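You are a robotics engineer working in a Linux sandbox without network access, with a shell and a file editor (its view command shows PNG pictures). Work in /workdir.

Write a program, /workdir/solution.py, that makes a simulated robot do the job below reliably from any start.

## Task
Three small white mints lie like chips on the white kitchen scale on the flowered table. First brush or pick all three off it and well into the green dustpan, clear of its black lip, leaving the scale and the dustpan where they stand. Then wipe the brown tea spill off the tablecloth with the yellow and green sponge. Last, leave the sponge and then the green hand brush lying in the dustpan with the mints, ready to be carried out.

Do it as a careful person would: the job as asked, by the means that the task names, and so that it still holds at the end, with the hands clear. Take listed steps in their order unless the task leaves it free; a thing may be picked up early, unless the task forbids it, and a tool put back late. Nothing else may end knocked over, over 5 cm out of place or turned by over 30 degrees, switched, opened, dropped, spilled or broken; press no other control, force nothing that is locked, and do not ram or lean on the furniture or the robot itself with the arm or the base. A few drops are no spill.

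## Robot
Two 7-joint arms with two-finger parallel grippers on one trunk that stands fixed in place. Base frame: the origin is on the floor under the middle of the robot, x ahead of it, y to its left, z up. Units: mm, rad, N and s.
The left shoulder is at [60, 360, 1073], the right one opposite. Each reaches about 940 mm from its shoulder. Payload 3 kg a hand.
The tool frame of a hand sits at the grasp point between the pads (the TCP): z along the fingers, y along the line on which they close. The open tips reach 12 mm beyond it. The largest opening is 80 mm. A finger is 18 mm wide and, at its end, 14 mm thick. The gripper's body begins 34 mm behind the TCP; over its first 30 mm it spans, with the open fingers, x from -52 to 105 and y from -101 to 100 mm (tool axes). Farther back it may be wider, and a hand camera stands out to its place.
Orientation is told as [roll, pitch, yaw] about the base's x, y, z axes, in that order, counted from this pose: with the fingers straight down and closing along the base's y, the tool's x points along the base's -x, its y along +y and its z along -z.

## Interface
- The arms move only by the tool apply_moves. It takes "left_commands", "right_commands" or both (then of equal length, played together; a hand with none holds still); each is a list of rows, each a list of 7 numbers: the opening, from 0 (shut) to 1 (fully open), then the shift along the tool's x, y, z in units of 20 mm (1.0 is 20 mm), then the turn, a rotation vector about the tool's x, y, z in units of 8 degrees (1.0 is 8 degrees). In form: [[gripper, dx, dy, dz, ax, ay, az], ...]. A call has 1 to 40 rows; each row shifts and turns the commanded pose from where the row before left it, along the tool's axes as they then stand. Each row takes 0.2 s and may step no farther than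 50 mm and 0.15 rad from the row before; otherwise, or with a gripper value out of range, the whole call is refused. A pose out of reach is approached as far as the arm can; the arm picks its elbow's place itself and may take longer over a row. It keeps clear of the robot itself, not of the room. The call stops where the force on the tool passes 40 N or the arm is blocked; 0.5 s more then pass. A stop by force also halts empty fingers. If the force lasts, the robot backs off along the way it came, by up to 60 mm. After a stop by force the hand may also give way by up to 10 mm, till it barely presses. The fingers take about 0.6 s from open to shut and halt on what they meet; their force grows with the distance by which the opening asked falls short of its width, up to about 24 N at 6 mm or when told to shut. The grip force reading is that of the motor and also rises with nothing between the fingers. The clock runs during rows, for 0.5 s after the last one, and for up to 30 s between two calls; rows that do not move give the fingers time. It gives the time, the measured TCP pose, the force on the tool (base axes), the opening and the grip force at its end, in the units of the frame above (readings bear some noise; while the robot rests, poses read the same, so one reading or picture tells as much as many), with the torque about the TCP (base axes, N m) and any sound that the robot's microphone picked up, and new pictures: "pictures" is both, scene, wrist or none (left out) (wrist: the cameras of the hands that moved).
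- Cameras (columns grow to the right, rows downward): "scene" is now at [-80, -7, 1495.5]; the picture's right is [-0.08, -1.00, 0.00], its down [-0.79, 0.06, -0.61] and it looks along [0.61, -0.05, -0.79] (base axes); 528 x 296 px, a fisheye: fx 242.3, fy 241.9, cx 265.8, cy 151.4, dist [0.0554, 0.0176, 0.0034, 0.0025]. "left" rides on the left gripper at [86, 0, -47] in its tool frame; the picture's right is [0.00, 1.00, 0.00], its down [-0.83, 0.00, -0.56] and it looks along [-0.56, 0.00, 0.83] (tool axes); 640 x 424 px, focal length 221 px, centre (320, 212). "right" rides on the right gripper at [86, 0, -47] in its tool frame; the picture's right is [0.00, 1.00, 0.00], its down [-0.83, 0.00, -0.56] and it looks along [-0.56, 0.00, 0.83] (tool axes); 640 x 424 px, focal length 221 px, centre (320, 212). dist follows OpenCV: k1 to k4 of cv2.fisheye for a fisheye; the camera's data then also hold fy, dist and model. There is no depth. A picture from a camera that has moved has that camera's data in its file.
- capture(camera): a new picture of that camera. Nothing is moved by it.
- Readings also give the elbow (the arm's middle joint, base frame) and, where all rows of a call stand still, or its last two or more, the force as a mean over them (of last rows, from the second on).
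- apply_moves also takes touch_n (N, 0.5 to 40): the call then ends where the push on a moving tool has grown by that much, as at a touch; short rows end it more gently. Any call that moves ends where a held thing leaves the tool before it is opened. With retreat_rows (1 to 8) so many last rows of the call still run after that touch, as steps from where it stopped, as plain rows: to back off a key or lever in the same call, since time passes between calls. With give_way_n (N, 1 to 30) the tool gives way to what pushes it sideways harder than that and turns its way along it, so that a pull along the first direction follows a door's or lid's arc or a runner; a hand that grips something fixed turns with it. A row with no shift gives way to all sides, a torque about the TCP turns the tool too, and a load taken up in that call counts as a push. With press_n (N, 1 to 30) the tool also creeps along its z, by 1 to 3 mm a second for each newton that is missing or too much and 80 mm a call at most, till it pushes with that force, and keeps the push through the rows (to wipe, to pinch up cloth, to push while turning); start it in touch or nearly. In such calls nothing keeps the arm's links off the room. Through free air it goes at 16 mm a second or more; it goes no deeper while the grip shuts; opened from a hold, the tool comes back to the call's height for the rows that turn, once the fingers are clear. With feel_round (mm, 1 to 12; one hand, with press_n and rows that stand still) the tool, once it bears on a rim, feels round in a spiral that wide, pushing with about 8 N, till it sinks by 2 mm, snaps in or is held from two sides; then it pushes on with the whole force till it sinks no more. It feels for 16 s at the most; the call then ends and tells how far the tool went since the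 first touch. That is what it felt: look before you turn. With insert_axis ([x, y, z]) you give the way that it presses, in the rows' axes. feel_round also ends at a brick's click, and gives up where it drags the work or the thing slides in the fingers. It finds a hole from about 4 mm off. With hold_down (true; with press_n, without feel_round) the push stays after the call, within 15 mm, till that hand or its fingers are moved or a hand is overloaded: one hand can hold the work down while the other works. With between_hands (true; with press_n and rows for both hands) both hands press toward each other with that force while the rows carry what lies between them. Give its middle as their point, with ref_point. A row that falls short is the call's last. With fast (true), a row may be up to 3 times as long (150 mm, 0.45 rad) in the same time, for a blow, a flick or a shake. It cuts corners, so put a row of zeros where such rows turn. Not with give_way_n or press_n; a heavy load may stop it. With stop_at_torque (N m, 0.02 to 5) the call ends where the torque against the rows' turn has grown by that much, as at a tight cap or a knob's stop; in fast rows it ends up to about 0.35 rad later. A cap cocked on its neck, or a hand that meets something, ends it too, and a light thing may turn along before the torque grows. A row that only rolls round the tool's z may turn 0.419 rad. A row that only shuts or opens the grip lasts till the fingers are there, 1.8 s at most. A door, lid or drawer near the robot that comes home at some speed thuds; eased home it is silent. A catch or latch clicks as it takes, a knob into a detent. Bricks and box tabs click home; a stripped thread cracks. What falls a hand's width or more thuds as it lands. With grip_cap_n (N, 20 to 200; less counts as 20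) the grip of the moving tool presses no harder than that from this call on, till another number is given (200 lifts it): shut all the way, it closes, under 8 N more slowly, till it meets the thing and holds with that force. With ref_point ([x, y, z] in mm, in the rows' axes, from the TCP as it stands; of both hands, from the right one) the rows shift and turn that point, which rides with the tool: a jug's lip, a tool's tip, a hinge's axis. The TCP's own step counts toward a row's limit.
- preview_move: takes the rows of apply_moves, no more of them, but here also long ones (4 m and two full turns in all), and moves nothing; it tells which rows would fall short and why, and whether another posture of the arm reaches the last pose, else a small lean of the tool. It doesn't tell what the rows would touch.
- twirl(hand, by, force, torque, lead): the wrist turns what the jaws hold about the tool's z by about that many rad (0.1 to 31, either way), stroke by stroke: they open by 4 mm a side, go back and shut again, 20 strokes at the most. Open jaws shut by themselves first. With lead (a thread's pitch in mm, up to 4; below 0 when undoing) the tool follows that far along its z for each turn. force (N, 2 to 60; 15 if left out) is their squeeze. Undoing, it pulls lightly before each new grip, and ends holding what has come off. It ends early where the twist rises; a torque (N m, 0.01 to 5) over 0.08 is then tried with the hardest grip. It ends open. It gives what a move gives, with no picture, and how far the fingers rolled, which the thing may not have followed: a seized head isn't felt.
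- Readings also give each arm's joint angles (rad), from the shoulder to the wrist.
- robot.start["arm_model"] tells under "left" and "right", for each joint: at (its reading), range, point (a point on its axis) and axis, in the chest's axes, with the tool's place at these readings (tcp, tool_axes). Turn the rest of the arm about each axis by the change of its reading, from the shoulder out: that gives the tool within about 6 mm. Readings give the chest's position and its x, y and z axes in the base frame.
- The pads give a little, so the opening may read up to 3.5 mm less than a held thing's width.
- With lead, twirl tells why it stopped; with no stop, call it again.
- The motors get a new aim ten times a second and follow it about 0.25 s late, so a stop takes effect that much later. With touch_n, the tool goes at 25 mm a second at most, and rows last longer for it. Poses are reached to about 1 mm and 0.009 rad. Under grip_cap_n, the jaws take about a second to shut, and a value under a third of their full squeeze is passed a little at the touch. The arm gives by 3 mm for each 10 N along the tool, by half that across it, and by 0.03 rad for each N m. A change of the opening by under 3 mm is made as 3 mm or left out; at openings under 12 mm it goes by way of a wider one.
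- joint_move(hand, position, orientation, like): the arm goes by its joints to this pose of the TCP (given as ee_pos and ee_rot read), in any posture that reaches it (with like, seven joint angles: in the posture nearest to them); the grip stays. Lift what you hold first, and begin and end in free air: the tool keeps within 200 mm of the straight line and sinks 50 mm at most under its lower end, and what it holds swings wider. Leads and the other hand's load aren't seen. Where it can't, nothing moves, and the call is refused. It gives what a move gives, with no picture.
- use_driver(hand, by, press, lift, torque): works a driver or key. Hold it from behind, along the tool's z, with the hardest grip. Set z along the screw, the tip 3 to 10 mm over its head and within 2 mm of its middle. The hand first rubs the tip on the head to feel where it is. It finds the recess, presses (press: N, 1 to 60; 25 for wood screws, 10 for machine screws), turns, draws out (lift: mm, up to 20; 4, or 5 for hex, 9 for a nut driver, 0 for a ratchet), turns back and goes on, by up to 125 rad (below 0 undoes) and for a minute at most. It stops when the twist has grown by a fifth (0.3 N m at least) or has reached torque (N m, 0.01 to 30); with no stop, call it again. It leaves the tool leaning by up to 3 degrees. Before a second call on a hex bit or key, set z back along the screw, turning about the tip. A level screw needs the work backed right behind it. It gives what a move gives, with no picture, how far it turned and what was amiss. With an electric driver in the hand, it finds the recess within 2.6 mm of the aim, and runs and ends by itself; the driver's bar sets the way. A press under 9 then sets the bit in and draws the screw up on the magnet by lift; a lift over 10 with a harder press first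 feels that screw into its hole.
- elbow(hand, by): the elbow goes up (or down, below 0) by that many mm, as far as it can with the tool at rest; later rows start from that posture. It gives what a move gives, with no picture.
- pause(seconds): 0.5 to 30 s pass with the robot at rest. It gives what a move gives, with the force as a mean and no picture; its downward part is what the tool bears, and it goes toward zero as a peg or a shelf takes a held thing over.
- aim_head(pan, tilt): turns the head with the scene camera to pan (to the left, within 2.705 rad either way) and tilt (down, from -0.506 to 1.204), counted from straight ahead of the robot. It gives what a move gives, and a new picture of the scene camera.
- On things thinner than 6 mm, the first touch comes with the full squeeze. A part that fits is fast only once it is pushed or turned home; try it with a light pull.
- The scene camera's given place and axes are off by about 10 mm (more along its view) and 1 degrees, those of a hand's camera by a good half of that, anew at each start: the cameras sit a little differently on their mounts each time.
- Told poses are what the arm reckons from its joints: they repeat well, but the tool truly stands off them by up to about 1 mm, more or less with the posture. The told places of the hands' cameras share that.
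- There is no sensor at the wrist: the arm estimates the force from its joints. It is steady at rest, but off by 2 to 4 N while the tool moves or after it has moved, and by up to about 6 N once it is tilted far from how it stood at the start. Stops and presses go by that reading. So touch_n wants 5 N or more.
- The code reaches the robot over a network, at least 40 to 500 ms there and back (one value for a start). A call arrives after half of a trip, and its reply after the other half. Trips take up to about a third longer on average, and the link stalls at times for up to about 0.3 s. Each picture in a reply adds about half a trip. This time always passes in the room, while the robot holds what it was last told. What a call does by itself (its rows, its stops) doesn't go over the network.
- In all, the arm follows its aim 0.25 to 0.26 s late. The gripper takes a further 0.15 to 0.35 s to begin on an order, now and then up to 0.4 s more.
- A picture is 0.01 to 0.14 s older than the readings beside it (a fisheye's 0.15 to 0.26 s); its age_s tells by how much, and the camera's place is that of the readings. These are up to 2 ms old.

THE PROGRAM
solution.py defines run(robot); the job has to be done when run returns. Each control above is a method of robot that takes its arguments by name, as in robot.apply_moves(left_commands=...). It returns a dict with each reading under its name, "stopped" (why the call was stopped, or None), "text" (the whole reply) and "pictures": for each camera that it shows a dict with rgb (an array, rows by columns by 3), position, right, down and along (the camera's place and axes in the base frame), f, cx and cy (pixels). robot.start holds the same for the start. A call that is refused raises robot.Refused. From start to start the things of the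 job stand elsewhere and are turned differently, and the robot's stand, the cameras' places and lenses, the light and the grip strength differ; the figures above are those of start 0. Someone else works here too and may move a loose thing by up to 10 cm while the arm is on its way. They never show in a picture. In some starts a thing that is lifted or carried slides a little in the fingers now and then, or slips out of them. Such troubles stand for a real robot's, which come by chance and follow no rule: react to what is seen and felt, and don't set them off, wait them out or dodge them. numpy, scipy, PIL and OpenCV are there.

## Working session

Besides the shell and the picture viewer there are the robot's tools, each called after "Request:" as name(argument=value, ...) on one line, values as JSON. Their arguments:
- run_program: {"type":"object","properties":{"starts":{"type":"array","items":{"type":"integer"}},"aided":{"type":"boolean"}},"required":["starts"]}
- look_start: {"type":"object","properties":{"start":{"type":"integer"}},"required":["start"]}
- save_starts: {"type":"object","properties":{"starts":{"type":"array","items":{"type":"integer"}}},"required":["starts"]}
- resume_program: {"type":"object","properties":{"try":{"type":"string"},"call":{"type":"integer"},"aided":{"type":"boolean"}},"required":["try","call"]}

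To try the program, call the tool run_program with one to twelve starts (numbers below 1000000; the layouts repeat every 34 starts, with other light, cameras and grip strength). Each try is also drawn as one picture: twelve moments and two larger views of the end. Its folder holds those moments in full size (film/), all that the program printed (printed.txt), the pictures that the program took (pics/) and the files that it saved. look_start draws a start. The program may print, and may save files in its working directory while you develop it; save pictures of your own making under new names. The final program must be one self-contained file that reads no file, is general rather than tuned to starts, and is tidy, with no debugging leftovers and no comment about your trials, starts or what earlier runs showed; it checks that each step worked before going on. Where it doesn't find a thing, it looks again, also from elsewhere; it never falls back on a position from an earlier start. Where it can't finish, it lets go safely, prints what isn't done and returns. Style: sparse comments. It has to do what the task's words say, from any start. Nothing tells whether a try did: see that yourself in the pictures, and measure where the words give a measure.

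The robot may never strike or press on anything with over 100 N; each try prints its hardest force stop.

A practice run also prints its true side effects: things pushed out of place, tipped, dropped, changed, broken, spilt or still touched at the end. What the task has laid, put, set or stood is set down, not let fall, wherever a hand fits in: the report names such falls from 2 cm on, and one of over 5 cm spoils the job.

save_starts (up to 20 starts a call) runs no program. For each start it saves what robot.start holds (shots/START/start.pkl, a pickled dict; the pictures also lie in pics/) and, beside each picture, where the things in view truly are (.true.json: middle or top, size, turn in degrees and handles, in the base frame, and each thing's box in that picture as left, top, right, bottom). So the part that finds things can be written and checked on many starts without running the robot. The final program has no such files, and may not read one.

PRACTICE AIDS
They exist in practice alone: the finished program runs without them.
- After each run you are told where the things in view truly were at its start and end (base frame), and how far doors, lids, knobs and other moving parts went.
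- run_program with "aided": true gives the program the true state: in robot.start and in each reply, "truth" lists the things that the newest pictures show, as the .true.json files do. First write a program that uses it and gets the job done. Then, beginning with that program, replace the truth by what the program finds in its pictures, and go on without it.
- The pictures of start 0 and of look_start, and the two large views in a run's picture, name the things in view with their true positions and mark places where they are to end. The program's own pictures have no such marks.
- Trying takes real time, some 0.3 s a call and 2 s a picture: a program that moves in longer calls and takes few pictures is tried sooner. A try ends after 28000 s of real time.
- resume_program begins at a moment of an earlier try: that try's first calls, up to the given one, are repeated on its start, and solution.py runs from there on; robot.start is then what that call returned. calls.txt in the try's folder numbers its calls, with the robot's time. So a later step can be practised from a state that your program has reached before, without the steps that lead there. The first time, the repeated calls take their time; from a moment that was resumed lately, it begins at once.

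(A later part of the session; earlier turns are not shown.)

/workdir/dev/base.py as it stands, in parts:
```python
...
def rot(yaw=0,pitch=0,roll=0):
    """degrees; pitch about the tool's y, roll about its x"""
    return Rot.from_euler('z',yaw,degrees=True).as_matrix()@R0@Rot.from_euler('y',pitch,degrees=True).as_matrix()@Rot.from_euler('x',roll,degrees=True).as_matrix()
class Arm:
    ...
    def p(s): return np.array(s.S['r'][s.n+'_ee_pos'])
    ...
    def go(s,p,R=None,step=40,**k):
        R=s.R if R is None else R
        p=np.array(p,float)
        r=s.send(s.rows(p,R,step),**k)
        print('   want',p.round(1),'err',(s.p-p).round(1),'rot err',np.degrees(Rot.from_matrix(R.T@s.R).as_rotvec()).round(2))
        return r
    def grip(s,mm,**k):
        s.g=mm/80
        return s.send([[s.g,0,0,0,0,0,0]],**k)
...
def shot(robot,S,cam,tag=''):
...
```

View /workdir/dev/m.png

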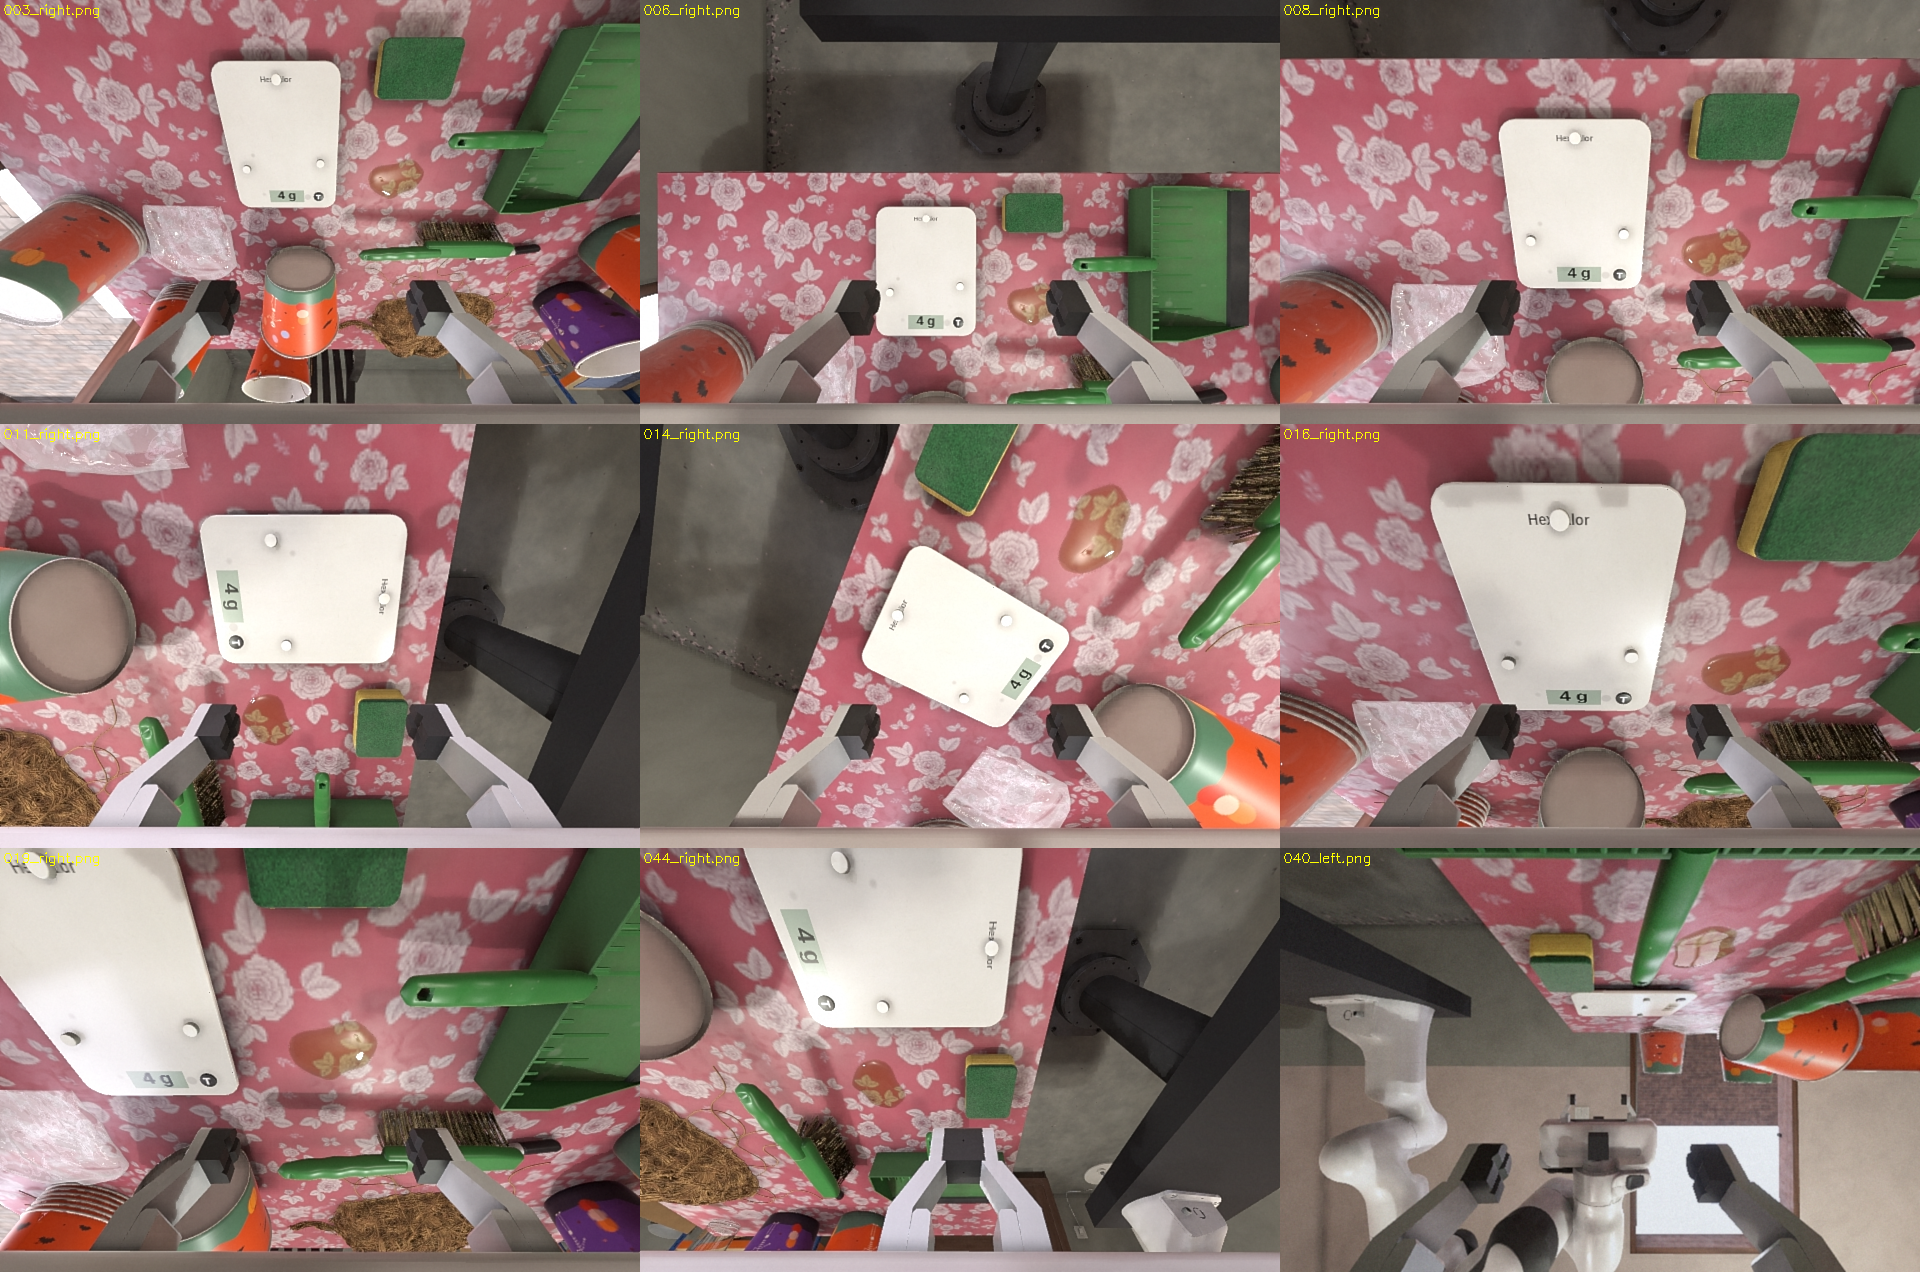

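View /workdir/dev/m2.png

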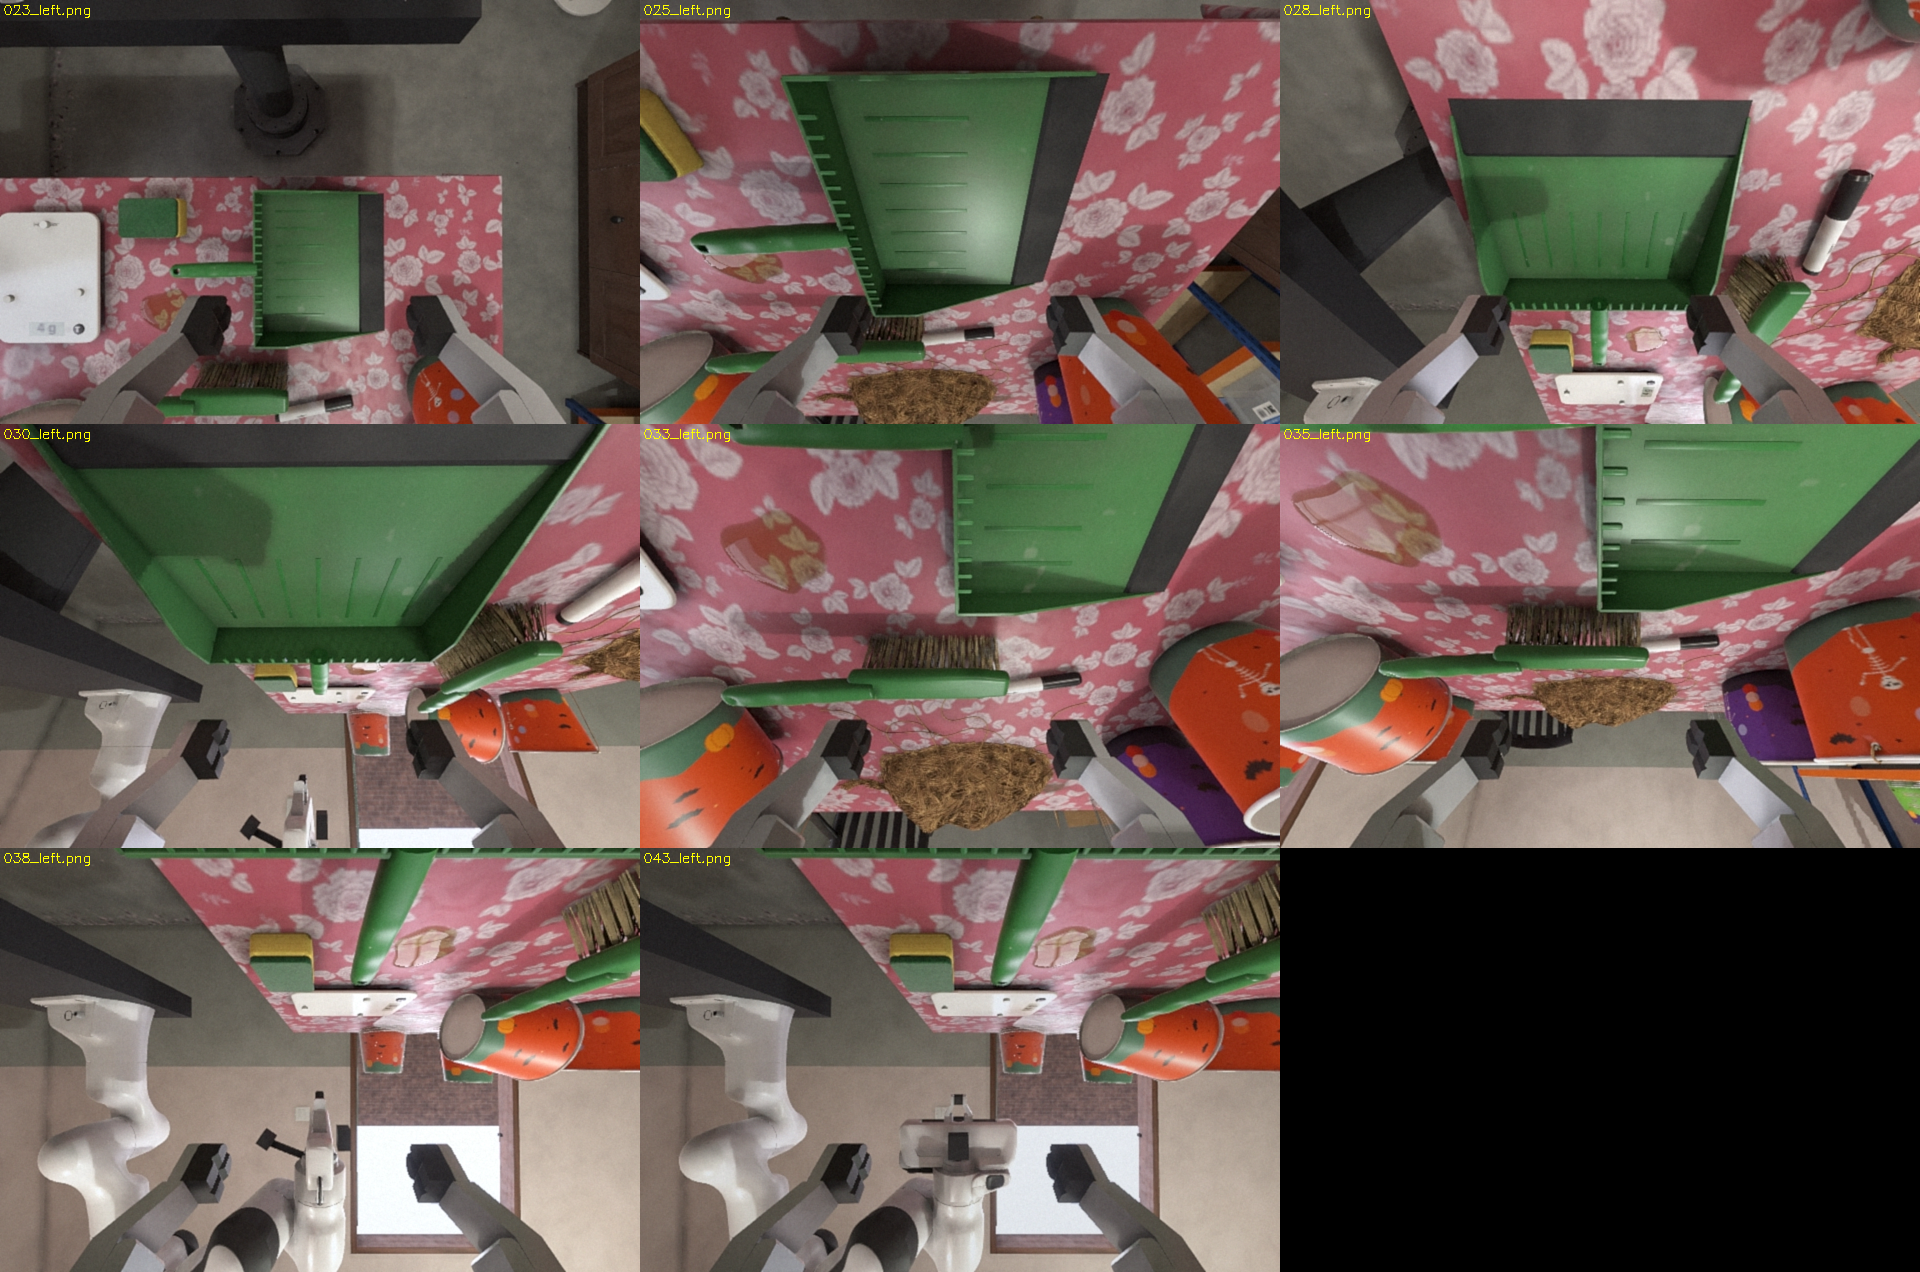

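```bash
cd /workdir; cat > dev/cal0.py <<'E'
import pickle,sys,time,numpy as np,cv2
from scipy.spatial.transform import Rotation as Rot
from scipy.optimize import least_squares
R0=np.diag([-1.,1,-1])
S=pickle.load(open(sys.argv[1],'rb'))
for s in S:
    if s['cam']=='scene': continue
    c=s['cam'];p=s['pic']
    R=Rot.from_euler('xyz',s['r'][c+'_ee_rot']).as_matrix()@R0;t=np.array(s['r'][c+'_ee_pos'])
    C=np.stack([p['right'],p['down'],p['along']],1)
    print(c,(R.T@(p['position']-t)).round(1),(R.T@C).round(3).T.tolist(),p['f'],p['cx'],p['cy'])
E
python3 dev/cal0.py runs/003_start0/shots.pkl; python3 -c "
import cv2, numpy as np
a=cv2.imread('runs/003_start0/pics/038_left.png')[230:380,240:400]
b=cv2.imread('runs/003_start0/pics/043_left.png')[230:380,240:400]
cv2.imwrite('dev/m.png',cv2.resize(np.hstack([a,b]),None,fx=5,fy=5,interpolation=cv2.INTER_CUBIC))"
```

```text
right [ 85.5   0.8 -47.4] [[0.0, 1.0, -0.001], [-0.825, -0.0, -0.565], [-0.565, 0.001, 0.825]] 221.2 320.0 212.0
right [ 86.    1.  -48.1] [[-0.002, 1.0, -0.0], [-0.826, -0.001, -0.563], [-0.563, -0.001, 0.826]] 221.2 320.0 212.0
right [ 84.6   0.4 -46.3] [[-0.001, 1.0, 0.001], [-0.826, 0.0, -0.564], [-0.564, -0.001, 0.826]] 221.2 320.0 212.0
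right [ 84.9   0.1 -48.1] [[-0.003, 1.0, 0.001], [-0.827, -0.002, -0.562], [-0.562, -0.003, 0.827]] 221.2 320.0 212.0
right [ 86.4   0.3 -47.5] [[0.002, 1.0, -0.001], [-0.826, 0.001, -0.563], [-0.563, 0.002, 0.827]] 221.2 320.0 212.0
right [ 85.4   1.  -47.7] [[-0.002, 1.0, 0.0], [-0.825, -0.001, -0.564], [-0.564, -0.001, 0.826]] 221.2 320.0 212.0
right [ 85.7   0.7 -47.8] [[-0.001, 1.0, 0.0], [-0.826, -0.001, -0.563], [-0.563, -0.0, 0.826]] 221.2 320.0 212.0
left [ 85.6  -0.6 -47.8] [[-0.0, 1.0, 0.001], [-0.825, 0.0, -0.565], [-0.565, -0.001, 0.825]] 221.2 320.0 212.0
left [ 85.3  -0.6 -47.3] [[-0.001, 1.0, 0.001], [-0.826, -0.0, -0.563], [-0.563, -0.001, 0.826]] 221.2 320.0 212.0
left [ 85.1   0.4 -47.6] [[-0.002, 1.0, -0.002], [-0.826, -0.003, -0.563], [-0.563, 0.001, 0.826]] 221.2 320.0 212.0
left [ 86.    0.3 -47.2] [[-0.0, 1.0, -0.002], [-0.828, -0.001, -0.561], [-0.561, 0.001, 0.828]] 221.2 320.0 212.0
left [ 84.7  -0.3 -48.6] [[-0.003, 1.0, 0.001], [-0.826, -0.002, -0.564], [-0.564, -0.003, 0.826]] 221.2 320.0 212.0
left [ 85.3  -0.3 -47.3] [[-0.0, 1.0, -0.0], [-0.826, -0.0, -0.564], [-0.564, 0.0, 0.826]] 221.2 320.0 212.0
left [ 85.9   0.3 -46.9] [[0.0, 1.0, -0.001], [-0.827, -0.0, -0.563], [-0.563, 0.001, 0.827]] 221.2 320.0 212.0
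left [ 85.5   0.5 -46.9] [[-0.002, 1.0, 0.0], [-0.827, -0.002, -0.563], [-0.563, -0.001, 0.827]] 221.2 320.0 212.0
left [ 85.6   0.6 -46.9] [[-0.002, 1.0, 0.0], [-0.827, -0.002, -0.563], [-0.563, -0.001, 0.827]] 221.2 320.0 212.0
right [ 84.9  -0.4 -48. ] [[-0.001, 1.0, 0.002], [-0.827, 0.0, -0.562], [-0.562, -0.002, 0.827]] 221.2 320.0 212.0
```

View /workdir/dev/m.png

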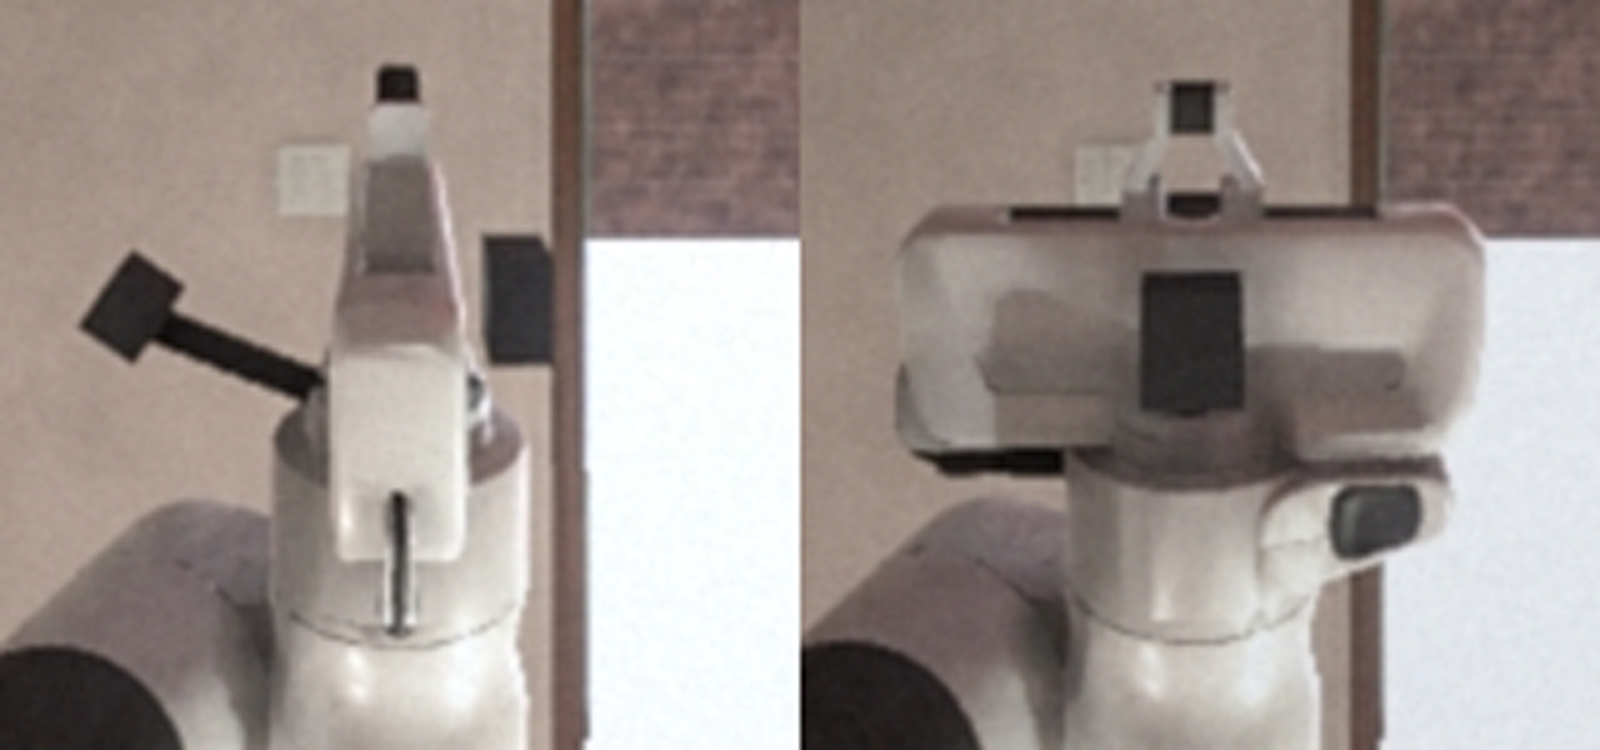

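```bash
cd /workdir; cat > dev/cal1.py <<'E'
import pickle,sys,time,numpy as np,cv2
from scipy.spatial.transform import Rotation as Rot
from scipy.optimize import least_squares
R0=np.diag([-1.,1,-1])
S=pickle.load(open(sys.argv[1],'rb'))
cam=sys.argv[2]; mode=sys.argv[3]
idx=[int(a) for a in sys.argv[4:]]
V=[]
for i in idx:
    s=S[i];p=s['pic']
    C=np.stack([p['right'],p['down'],p['along']],1);o=np.array(p['position'])
    if mode=='tcp':
        R=Rot.from_euler('xyz',s['r'][cam+'_ee_rot']).as_matrix()@R0;t=np.array(s['r'][cam+'_ee_pos'])
        C=R@np.array([[0,1,0],[-.8256,0,-.5642],[-.5642,0,.8256]]).T;o=t+R@[85.5,0,-47.4]
    V.append(dict(C=C,o=o,f=p['f'],c=np.array([p['cx'],p['cy']]),rgb=p['rgb']))
def pose(v,x):
    return v['C']@Rot.from_rotvec(x[3:6]/300).as_matrix(), v['o']+v['C']@x[:3]
def back(v,x,uv,z):
    C,o=pose(v,x); d=np.c_[(uv-v['c'])/(v['f']*(1+x[7]/300)),np.ones(len(uv))]@C.T
    return o+d*((z-o[2])/d[:,2])[:,None]
def proj(v,x,P):
    C,o=pose(v,x); q=(P-o)@C
    return q[...,:2]/np.maximum(q[...,2:],1e-3)*v['f']*(1+x[7]/300)+v['c']
res=1.5
xs=np.arange(350,1000,res);ys=np.arange(-600,600,res)
x=np.zeros(8)
for it in range(2):
    G=np.stack([*np.meshgrid(xs,ys,indexing='ij'),np.full((len(xs),len(ys)),750+x[6])],-1)
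    O=[];M=[]
    for v in V:
        uv=proj(v,x,G).astype(np.float32)
        im=cv2.remap(v['rgb'],uv[...,0],uv[...,1],cv2.INTER_LINEAR)
        ok=(uv[...,0]>2)&(uv[...,0]<637)&(uv[...,1]>2)&(uv[...,1]<275)
        f=im.astype(np.float32)
        pink=(f[...,0]>1.3*f[...,1])&(f[...,2]>1.02*f[...,1])
        g=f[...,1]; 
        O.append(cv2.GaussianBlur(g,(0,0),0.8));M.append((ok,pink))
    m=[];h=12;sr=12 if it==0 else 4
    for a in range(len(V)):
      for b in range(a+1,len(V)):
        ok=cv2.erode((M[a][0]&M[b][0]).astype(np.uint8),np.ones((2*h+1,2*h+1)))
        pf=cv2.blur(M[a][1].astype(np.float32),(2*h+1,2*h+1))
        for i in range(h+sr,len(xs)-h-sr,16):
          for j in range(h+sr,len(ys)-h-sr,16):
            if not ok[i,j] or not .25<pf[i,j]<.85: continue
            r=cv2.matchTemplate(O[b][i-h-sr:i+h+sr+1,j-h-sr:j+h+sr+1],O[a][i-h:i+h+1,j-h:j+h+1],cv2.TM_CCOEFF_NORMED)
            _,mx,_,(u,w)=cv2.minMaxLoc(r)
            if mx<.88 or u in(0,2*sr) or w in (0,2*sr): continue
            du=.5*(r[w,u-1]-r[w,u+1])/(r[w,u-1]-2*mx+r[w,u+1]);dw=.5*(r[w-1,u]-r[w+1,u])/(r[w-1,u]-2*mx+r[w+1,u])
            Pa=G[i,j];Pb=Pa+[(w+dw-sr)*res,(u+du-sr)*res,0]
            m.append((a,b,*proj(V[a],x,Pa),*proj(V[b],x,Pb)))
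    m=np.array(m)
    def resid(x):
        A=np.zeros((len(m),3));B=A.copy()
        for k,v in enumerate(V):
            s=m[:,0]==k;A[s]=back(v,x,m[s,2:4],750+x[6]);s=m[:,1]==k;B[s]=back(v,x,m[s,4:6],750+x[6])
        return np.r_[(A-B)[:,:2].ravel(),x*0.02]
    x=least_squares(resid,x,loss='cauchy',f_scale=1.).x
    r=resid(x)[:-8].reshape(-1,2)
    print(len(m),x.round(2),'med',np.median(np.linalg.norm(r,axis=1)).round(2))
for a in range(len(V)):
    print([ tuple(np.median(r[(m[:,0]==a)&(m[:,1]==b)],0).round(1).tolist()) if ((m[:,0]==a)&(m[:,1]==b)).sum()>2 else None for b in range(a+1,len(V))])
print('tool frame offset',np.array([[0,1,0],[-.8256,0,-.5642],[-.5642,0,.8256]]).T@x[:3])
pickle.dump(x,open(f'dev/x_{cam}.pkl','wb'))
if cam=='right':
  out=[]
  for v in V:
    row=[]
    for P in [[644,-202,774],[654,-320,774],[530,-259,774]]:
        g=np.arange(-20,20.1,.25);G=np.stack([*np.meshgrid(g,g,indexing='ij'),np.zeros((len(g),len(g)))],-1)+P
        uv=proj(v,x,G).astype(np.float32);im=cv2.remap(v['rgb'],uv[...,0],uv[...,1],cv2.INTER_CUBIC)
        cv2.circle(im,(80,80),26,(255,0,0),1);row.append(im)
    out.append(np.vstack(row))
  cv2.imwrite('dev/m.png',np.hstack(out)[...,::-1])
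E
python3 dev/cal1.py runs/003_start0/shots.pkl right tcp 0 1 2 3 4 5 6;python3 dev/cal1.py runs/003_start0/shots.pkl left cam 7 8 9 10 11 12;  time python3 dev/cal1.py runs/003_start0/shots.pkl right cam 0 1 2 3 4 5 6
```

```text
1046 [-2.01  1.89 -6.39  0.94  0.31  1.01  0.2   0.43] med 0.9
976 [-2.24  2.3  -6.42  1.17  0.49  1.09  0.85  0.47] med 0.8
[(0.1, -0.1), (0.7, -0.7), (-0.3, -0.9), (-0.4, -0.0), (-0.0, -0.7), (-0.0, -0.4)]
[(0.6, -0.3), (-0.4, -0.5), (-0.3, -0.0), (-0.1, -0.1), (0.1, -0.4)]
[(-0.9, -0.3), (-0.7, 0.4), (-0.5, -0.1), (-0.1, 0.6)]
[(-0.4, 0.3), (0.7, -0.1), (0.4, -0.6)]
[(0.2, -0.3), (0.5, -0.6)]
[(0.1, -0.0)]
[]
tool frame offset [ 1.71969099 -2.2397169  -6.59815661]
226 [ 0.17 -5.15 -1.78 -0.42  1.14 -0.51 -2.74  1.13] med 0.76
207 [ 0.09 -5.17 -1.69 -0.45  1.27 -0.47 -2.73  1.32] med 0.72
[(-0.2, 0.2), (-0.4, -0.2), None, None, None]
[(-0.3, -0.3), None, (0.1, 0.1), None]
[(1.1, -1.0), (-0.2, -0.8), (-0.2, -0.5)]
[(-1.2, 0.6), (-1.1, -0.4)]
[(0.1, -0.5)]
[]
tool frame offset [5.22414941 0.08913822 1.51857384]
1046 [-1.27  2.71 -7.12  0.85 -0.03 -0.13  1.13 -0.14] med 0.78
1037 [-1.3   2.96 -7.17  1.    0.04 -0.11  1.33 -0.07] med 0.72
[(0.0, -0.2), (0.4, -0.2), (-0.1, -0.3), (-0.2, -0.6), (-0.0, -0.6), (0.2, -0.2)]
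[(0.2, 0.1), (0.2, -0.2), (-0.1, 0.1), (0.1, -0.3), (0.5, 0.0)]
[(0.3, -0.7), (-0.2, -0.5), (-0.4, 0.1), (0.3, -1.5)]
[(-0.6, 0.0), (-0.1, -0.2), (0.5, -0.2)]
[(-0.2, -0.2), (0.4, 0.1)]
[(0.5, 0.4)]
[]
tool frame offset [ 1.59742924 -1.30146602 -7.59050155]
real	0m1.134s
user	0m1.515s
sys	0m0.056s
```

View /workdir/dev/m.png

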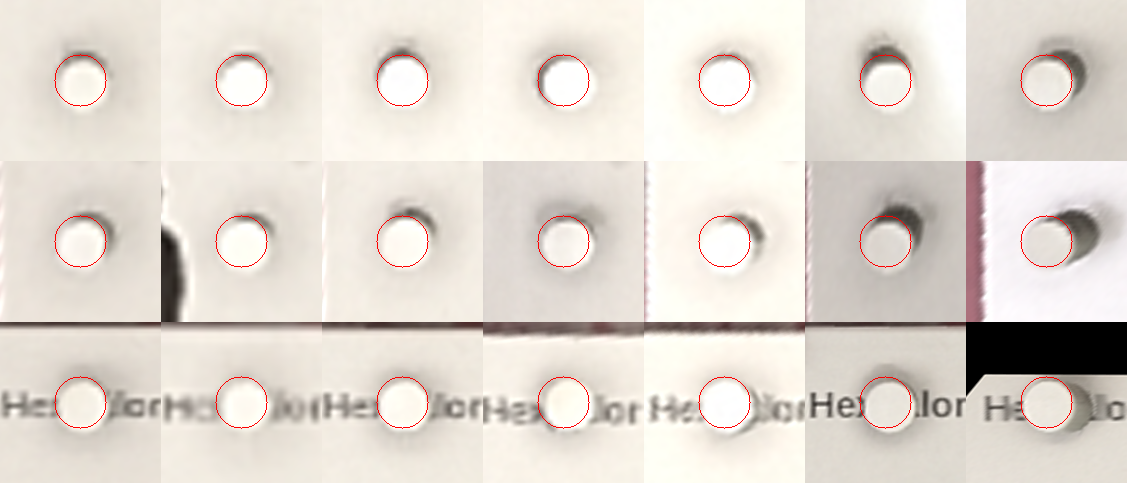

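```bash
cd /workdir; cat > dev/wire.py <<'E'
import pickle,sys,numpy as np,cv2
from scipy.spatial.transform import Rotation as Rot
S=pickle.load(open('runs/003_start0/shots.pkl','rb'))
X={c:pickle.load(open(f'dev/x_{c}.pkl','rb')) for c in('left','right')}
def cam(i):
    s=S[i];p=s['pic'];x=X[s['cam']]
    C=np.stack([p['right'],p['down'],p['along']],1);o=np.array(p['position'])
    return C@Rot.from_rotvec(x[3:6]/300).as_matrix(), o+C@x[:3],p['f']*(1+x[7]/300),p['rgb']
def proj(i,P):
    C,o,f,_=cam(i);q=(np.array(P,float)-o)@C
    return q[...,:2]/np.maximum(q[...,2:],1e-3)*f+[320,212]
def plane(i,org,ax,ay,w,h,res=0.4):
    G=np.array(org,float)+np.arange(0,w,res)[None,:,None]*np.array(ax)+np.arange(0,h,res)[:,None,None]*np.array(ay)
    uv=proj(i,G).astype(np.float32)
    im=cv2.remap(cam(i)[3],uv[...,0],uv[...,1],cv2.INTER_CUBIC)[...,::-1].copy()
    a=np.array(org)@np.array(ax);b=np.array(org)@np.array(ay)
    for v in np.arange(np.ceil(a/20)*20,a+w,20):
        u=int((v-a)/res);cv2.line(im,(u,0),(u,im.shape[0]),(255,255,0),1);cv2.putText(im,str(int(abs(v))),(u+2,10),0,.35,(0,255,255))
    for v in np.arange(np.ceil(b/20)*20,b+h,20):
        u=int((v-b)/res);cv2.line(im,(0,u),(im.shape[1],u),(255,255,0),1);cv2.putText(im,str(int(abs(v))),(2,u-2),0,.35,(0,255,255))
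    return im
if __name__=='__main__':
    a=plane(11,[800,-150,850],[0,1,0],[0,0,-1],480,110)
    b=plane(12,[790,-150,850],[0,1,0],[0,0,-1],480,110)
    c=plane(12,[721,-150,850],[0,1,0],[0,0,-1],480,110)
    d=plane(0,[600,-150,850],[0,1,0],[0,0,-1],480,110)
    e=plane(11,[760,-150,822],[0,1,0],[1,0,0],480,80)
    cv2.imwrite('dev/m.png',np.vstack([a,b,c,d,e]))
    cv2.imwrite('dev/m2.png',np.hstack([plane(7,[460,-50,z],[0,1,0],[1,0,0],380,280,.45) for z in (752,806)]))
E
python3 dev/wire.py
```

```text
(no output)
```

View /workdir/dev/m.png

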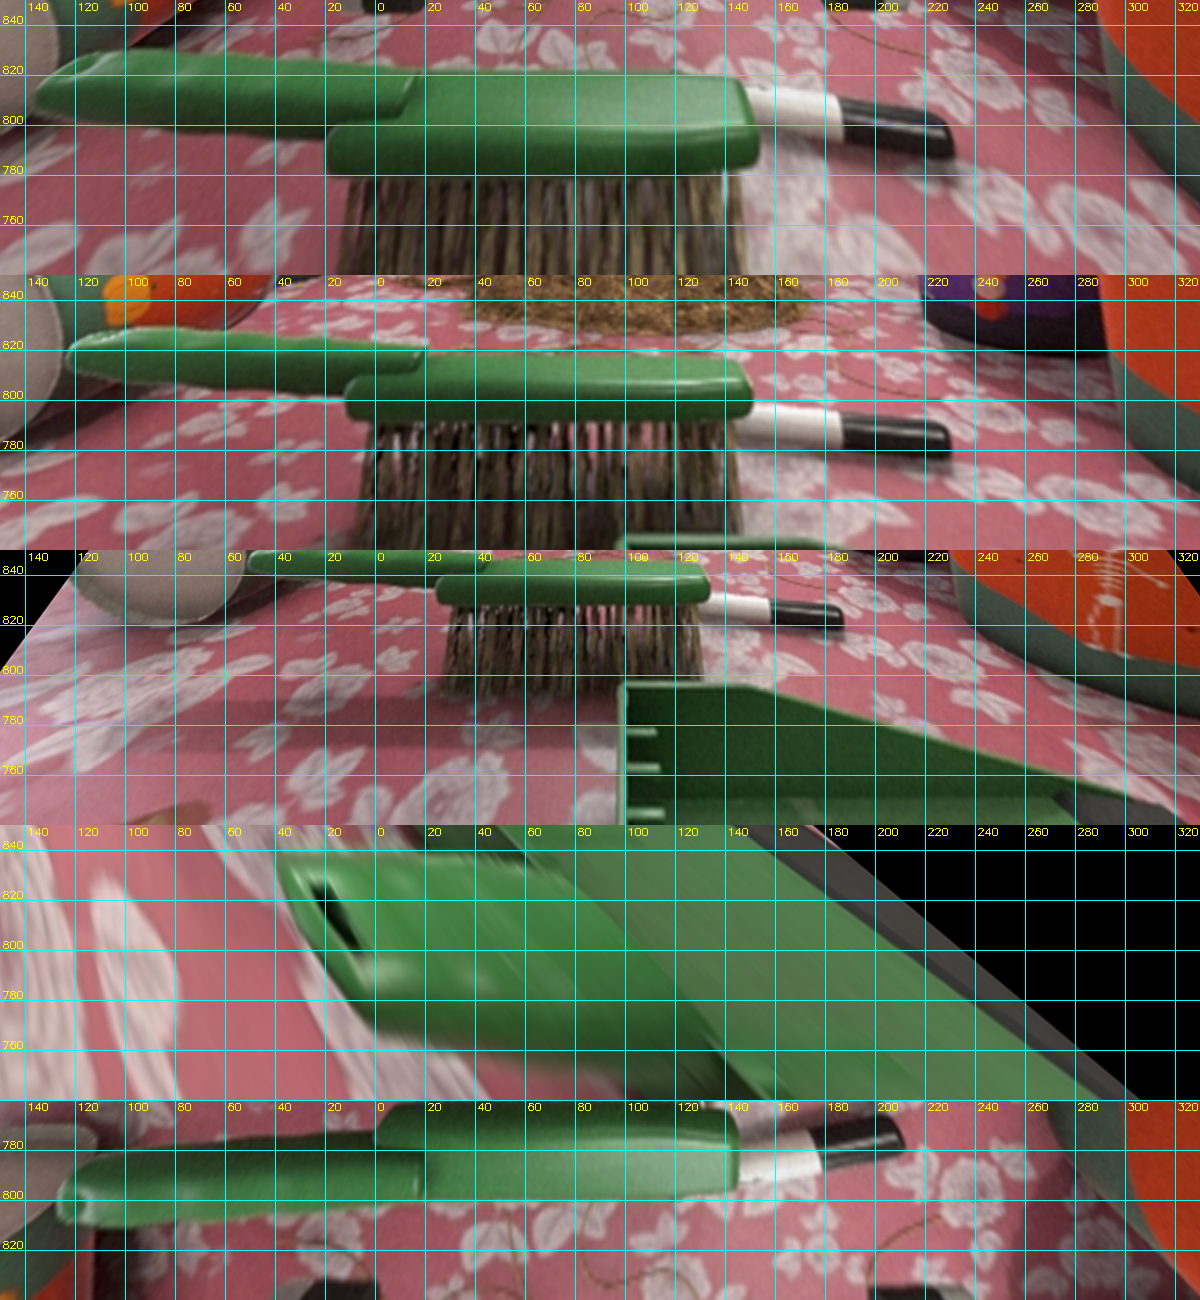

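View /workdir/dev/m2.png

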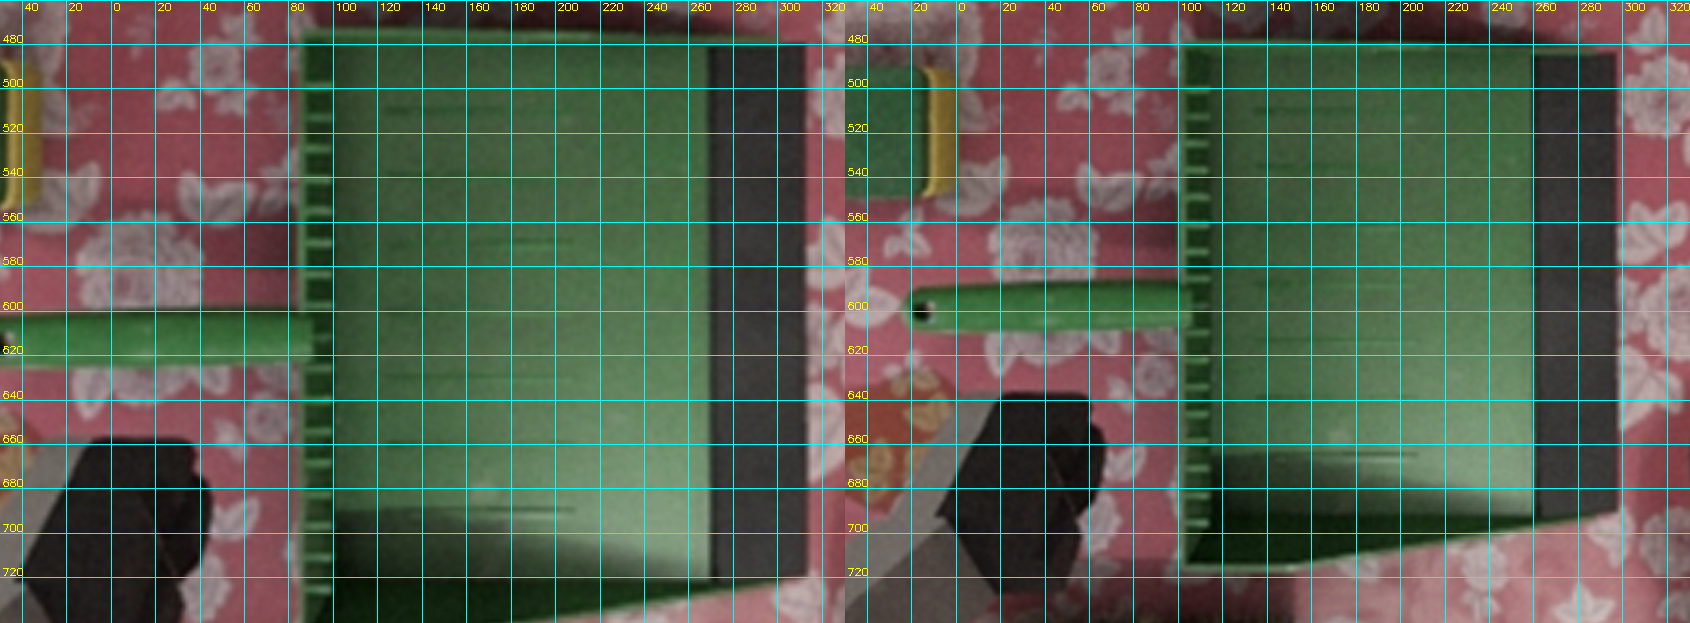

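```bash
cd /workdir; python3 - <<'E'
import sys; sys.path.insert(0,'dev')
from wire import *
cv2.imwrite('dev/m.png',np.hstack([plane(i,[460,-380,750],[0,1,0],[1,0,0],480,480,.6) for i in (0,2)]))
E
cat > dev/e2.py <<'E'
def tr(robot,S,cam,names=('mint','sponge','hand brush','dustpan','kitchen scale')):
    r=shot(robot,S,cam)
    for t in r['truth']:
        if t['name'] in names: print('      ',{k:v for k,v in t.items() if k not in('size','handles')})
def run(robot):
    S={'r':robot.start}
    L=Arm(robot,'left',S);R=Arm(robot,'right',S)
    L.go([480,400,1050],rot(0))
    for m,d,dz in [([644,-202],[520,150],4),([654,-320],[545,150],10),([530,-259],[520,180],0)]:
        R.g=36/80
        R.go([*m,830],rot(60)); R.go([*m,790]); R.go([*m,781.5],touch_n=6); tr(robot,S,'right')
        R.grip(0); R.go([*m,800]); tr(robot,S,'right')
        R.go([*m,840]); R.go([*d,840]); R.go([*d,775]); R.go([*d,765.5+dz],touch_n=6); tr(robot,S,'right')
        R.grip(26); R.go([*d,850]); tr(robot,S,'right')
    R.g=1
    R.go([520,-80,850],rot(90)); R.go([520,-80,776]); tr(robot,S,'right')
    for g in (60,55,50,45,40):
        R.grip(g)
    tr(robot,S,'right')
    R.go([520,-80,850]); tr(robot,S,'right')
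    R.go([660,-90,850],rot(0)); R.go([700,-90,790]);R.go([700,-90,760],touch_n=6); tr(robot,S,'right')
    z=R.p[2]
    R.go([640,-90,z],step=10); tr(robot,S,'right')
    R.go([640,-90,900]); tr(robot,S,'right')
    R.go([640,-90,790]);R.go([640,-90,760],touch_n=6)
    for k in range(2):
        R.go([700,-90,R.p[2]],step=10,press_n=8);R.go([640,-90,R.p[2]],step=10,press_n=8); tr(robot,S,'right')
    R.go([640,-90,900]); tr(robot,S,'right')
E
cat dev/base.py dev/e2.py > solution.py
```

```text
(no output)
```

View /workdir/dev/m.png

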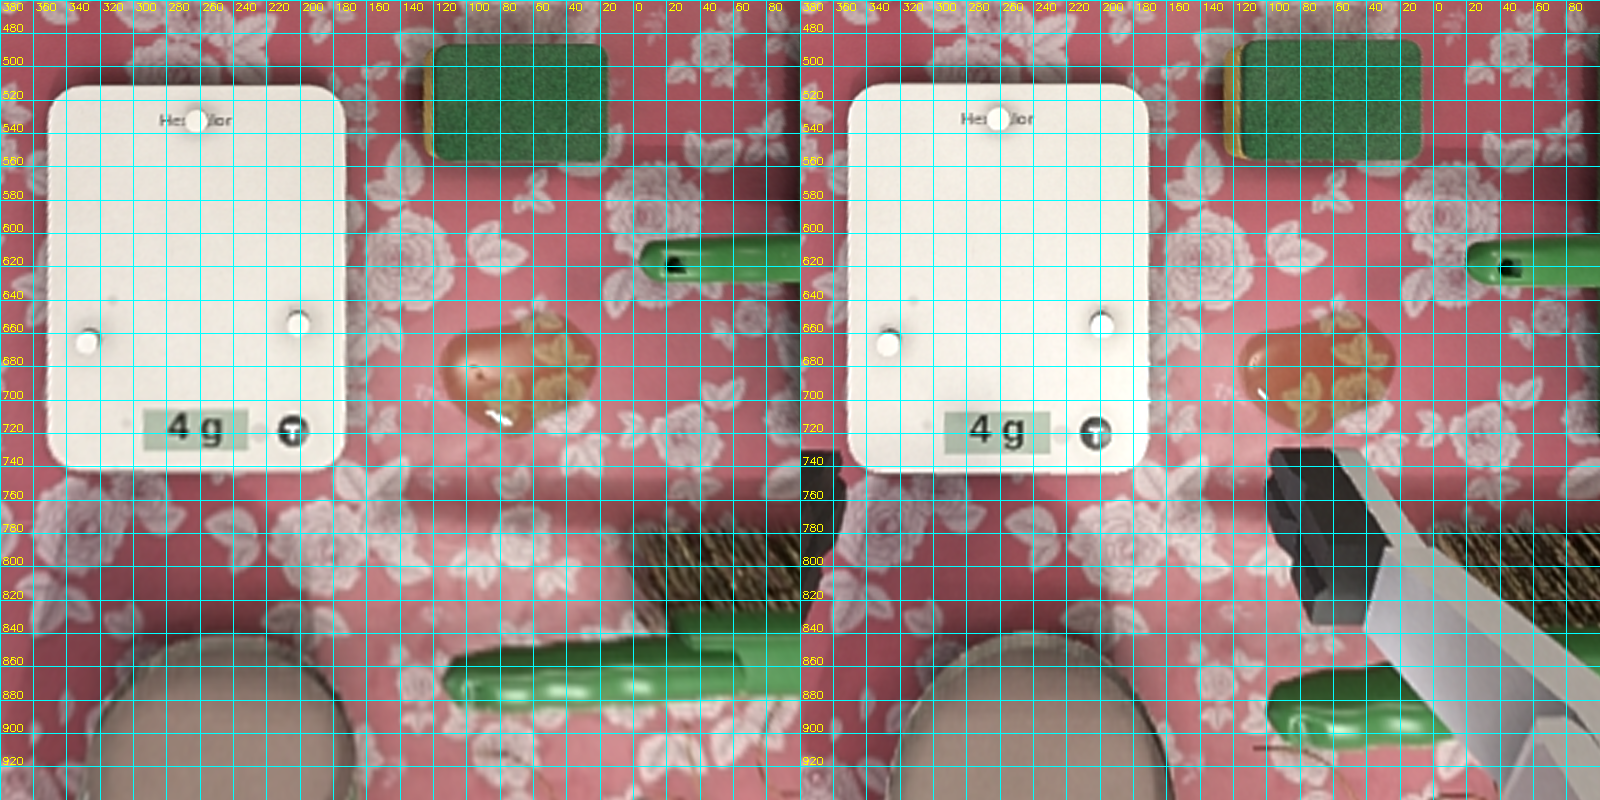

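```bash
cd /workdir; sed -i 's/rot(60)/rot(90)/; s/\[700,-90/[715,-85/g; s/\[640,-90/[645,-85/g' dev/e2.py; cat dev/base.py dev/e2.py > solution.py
```

```text
(no output)
```

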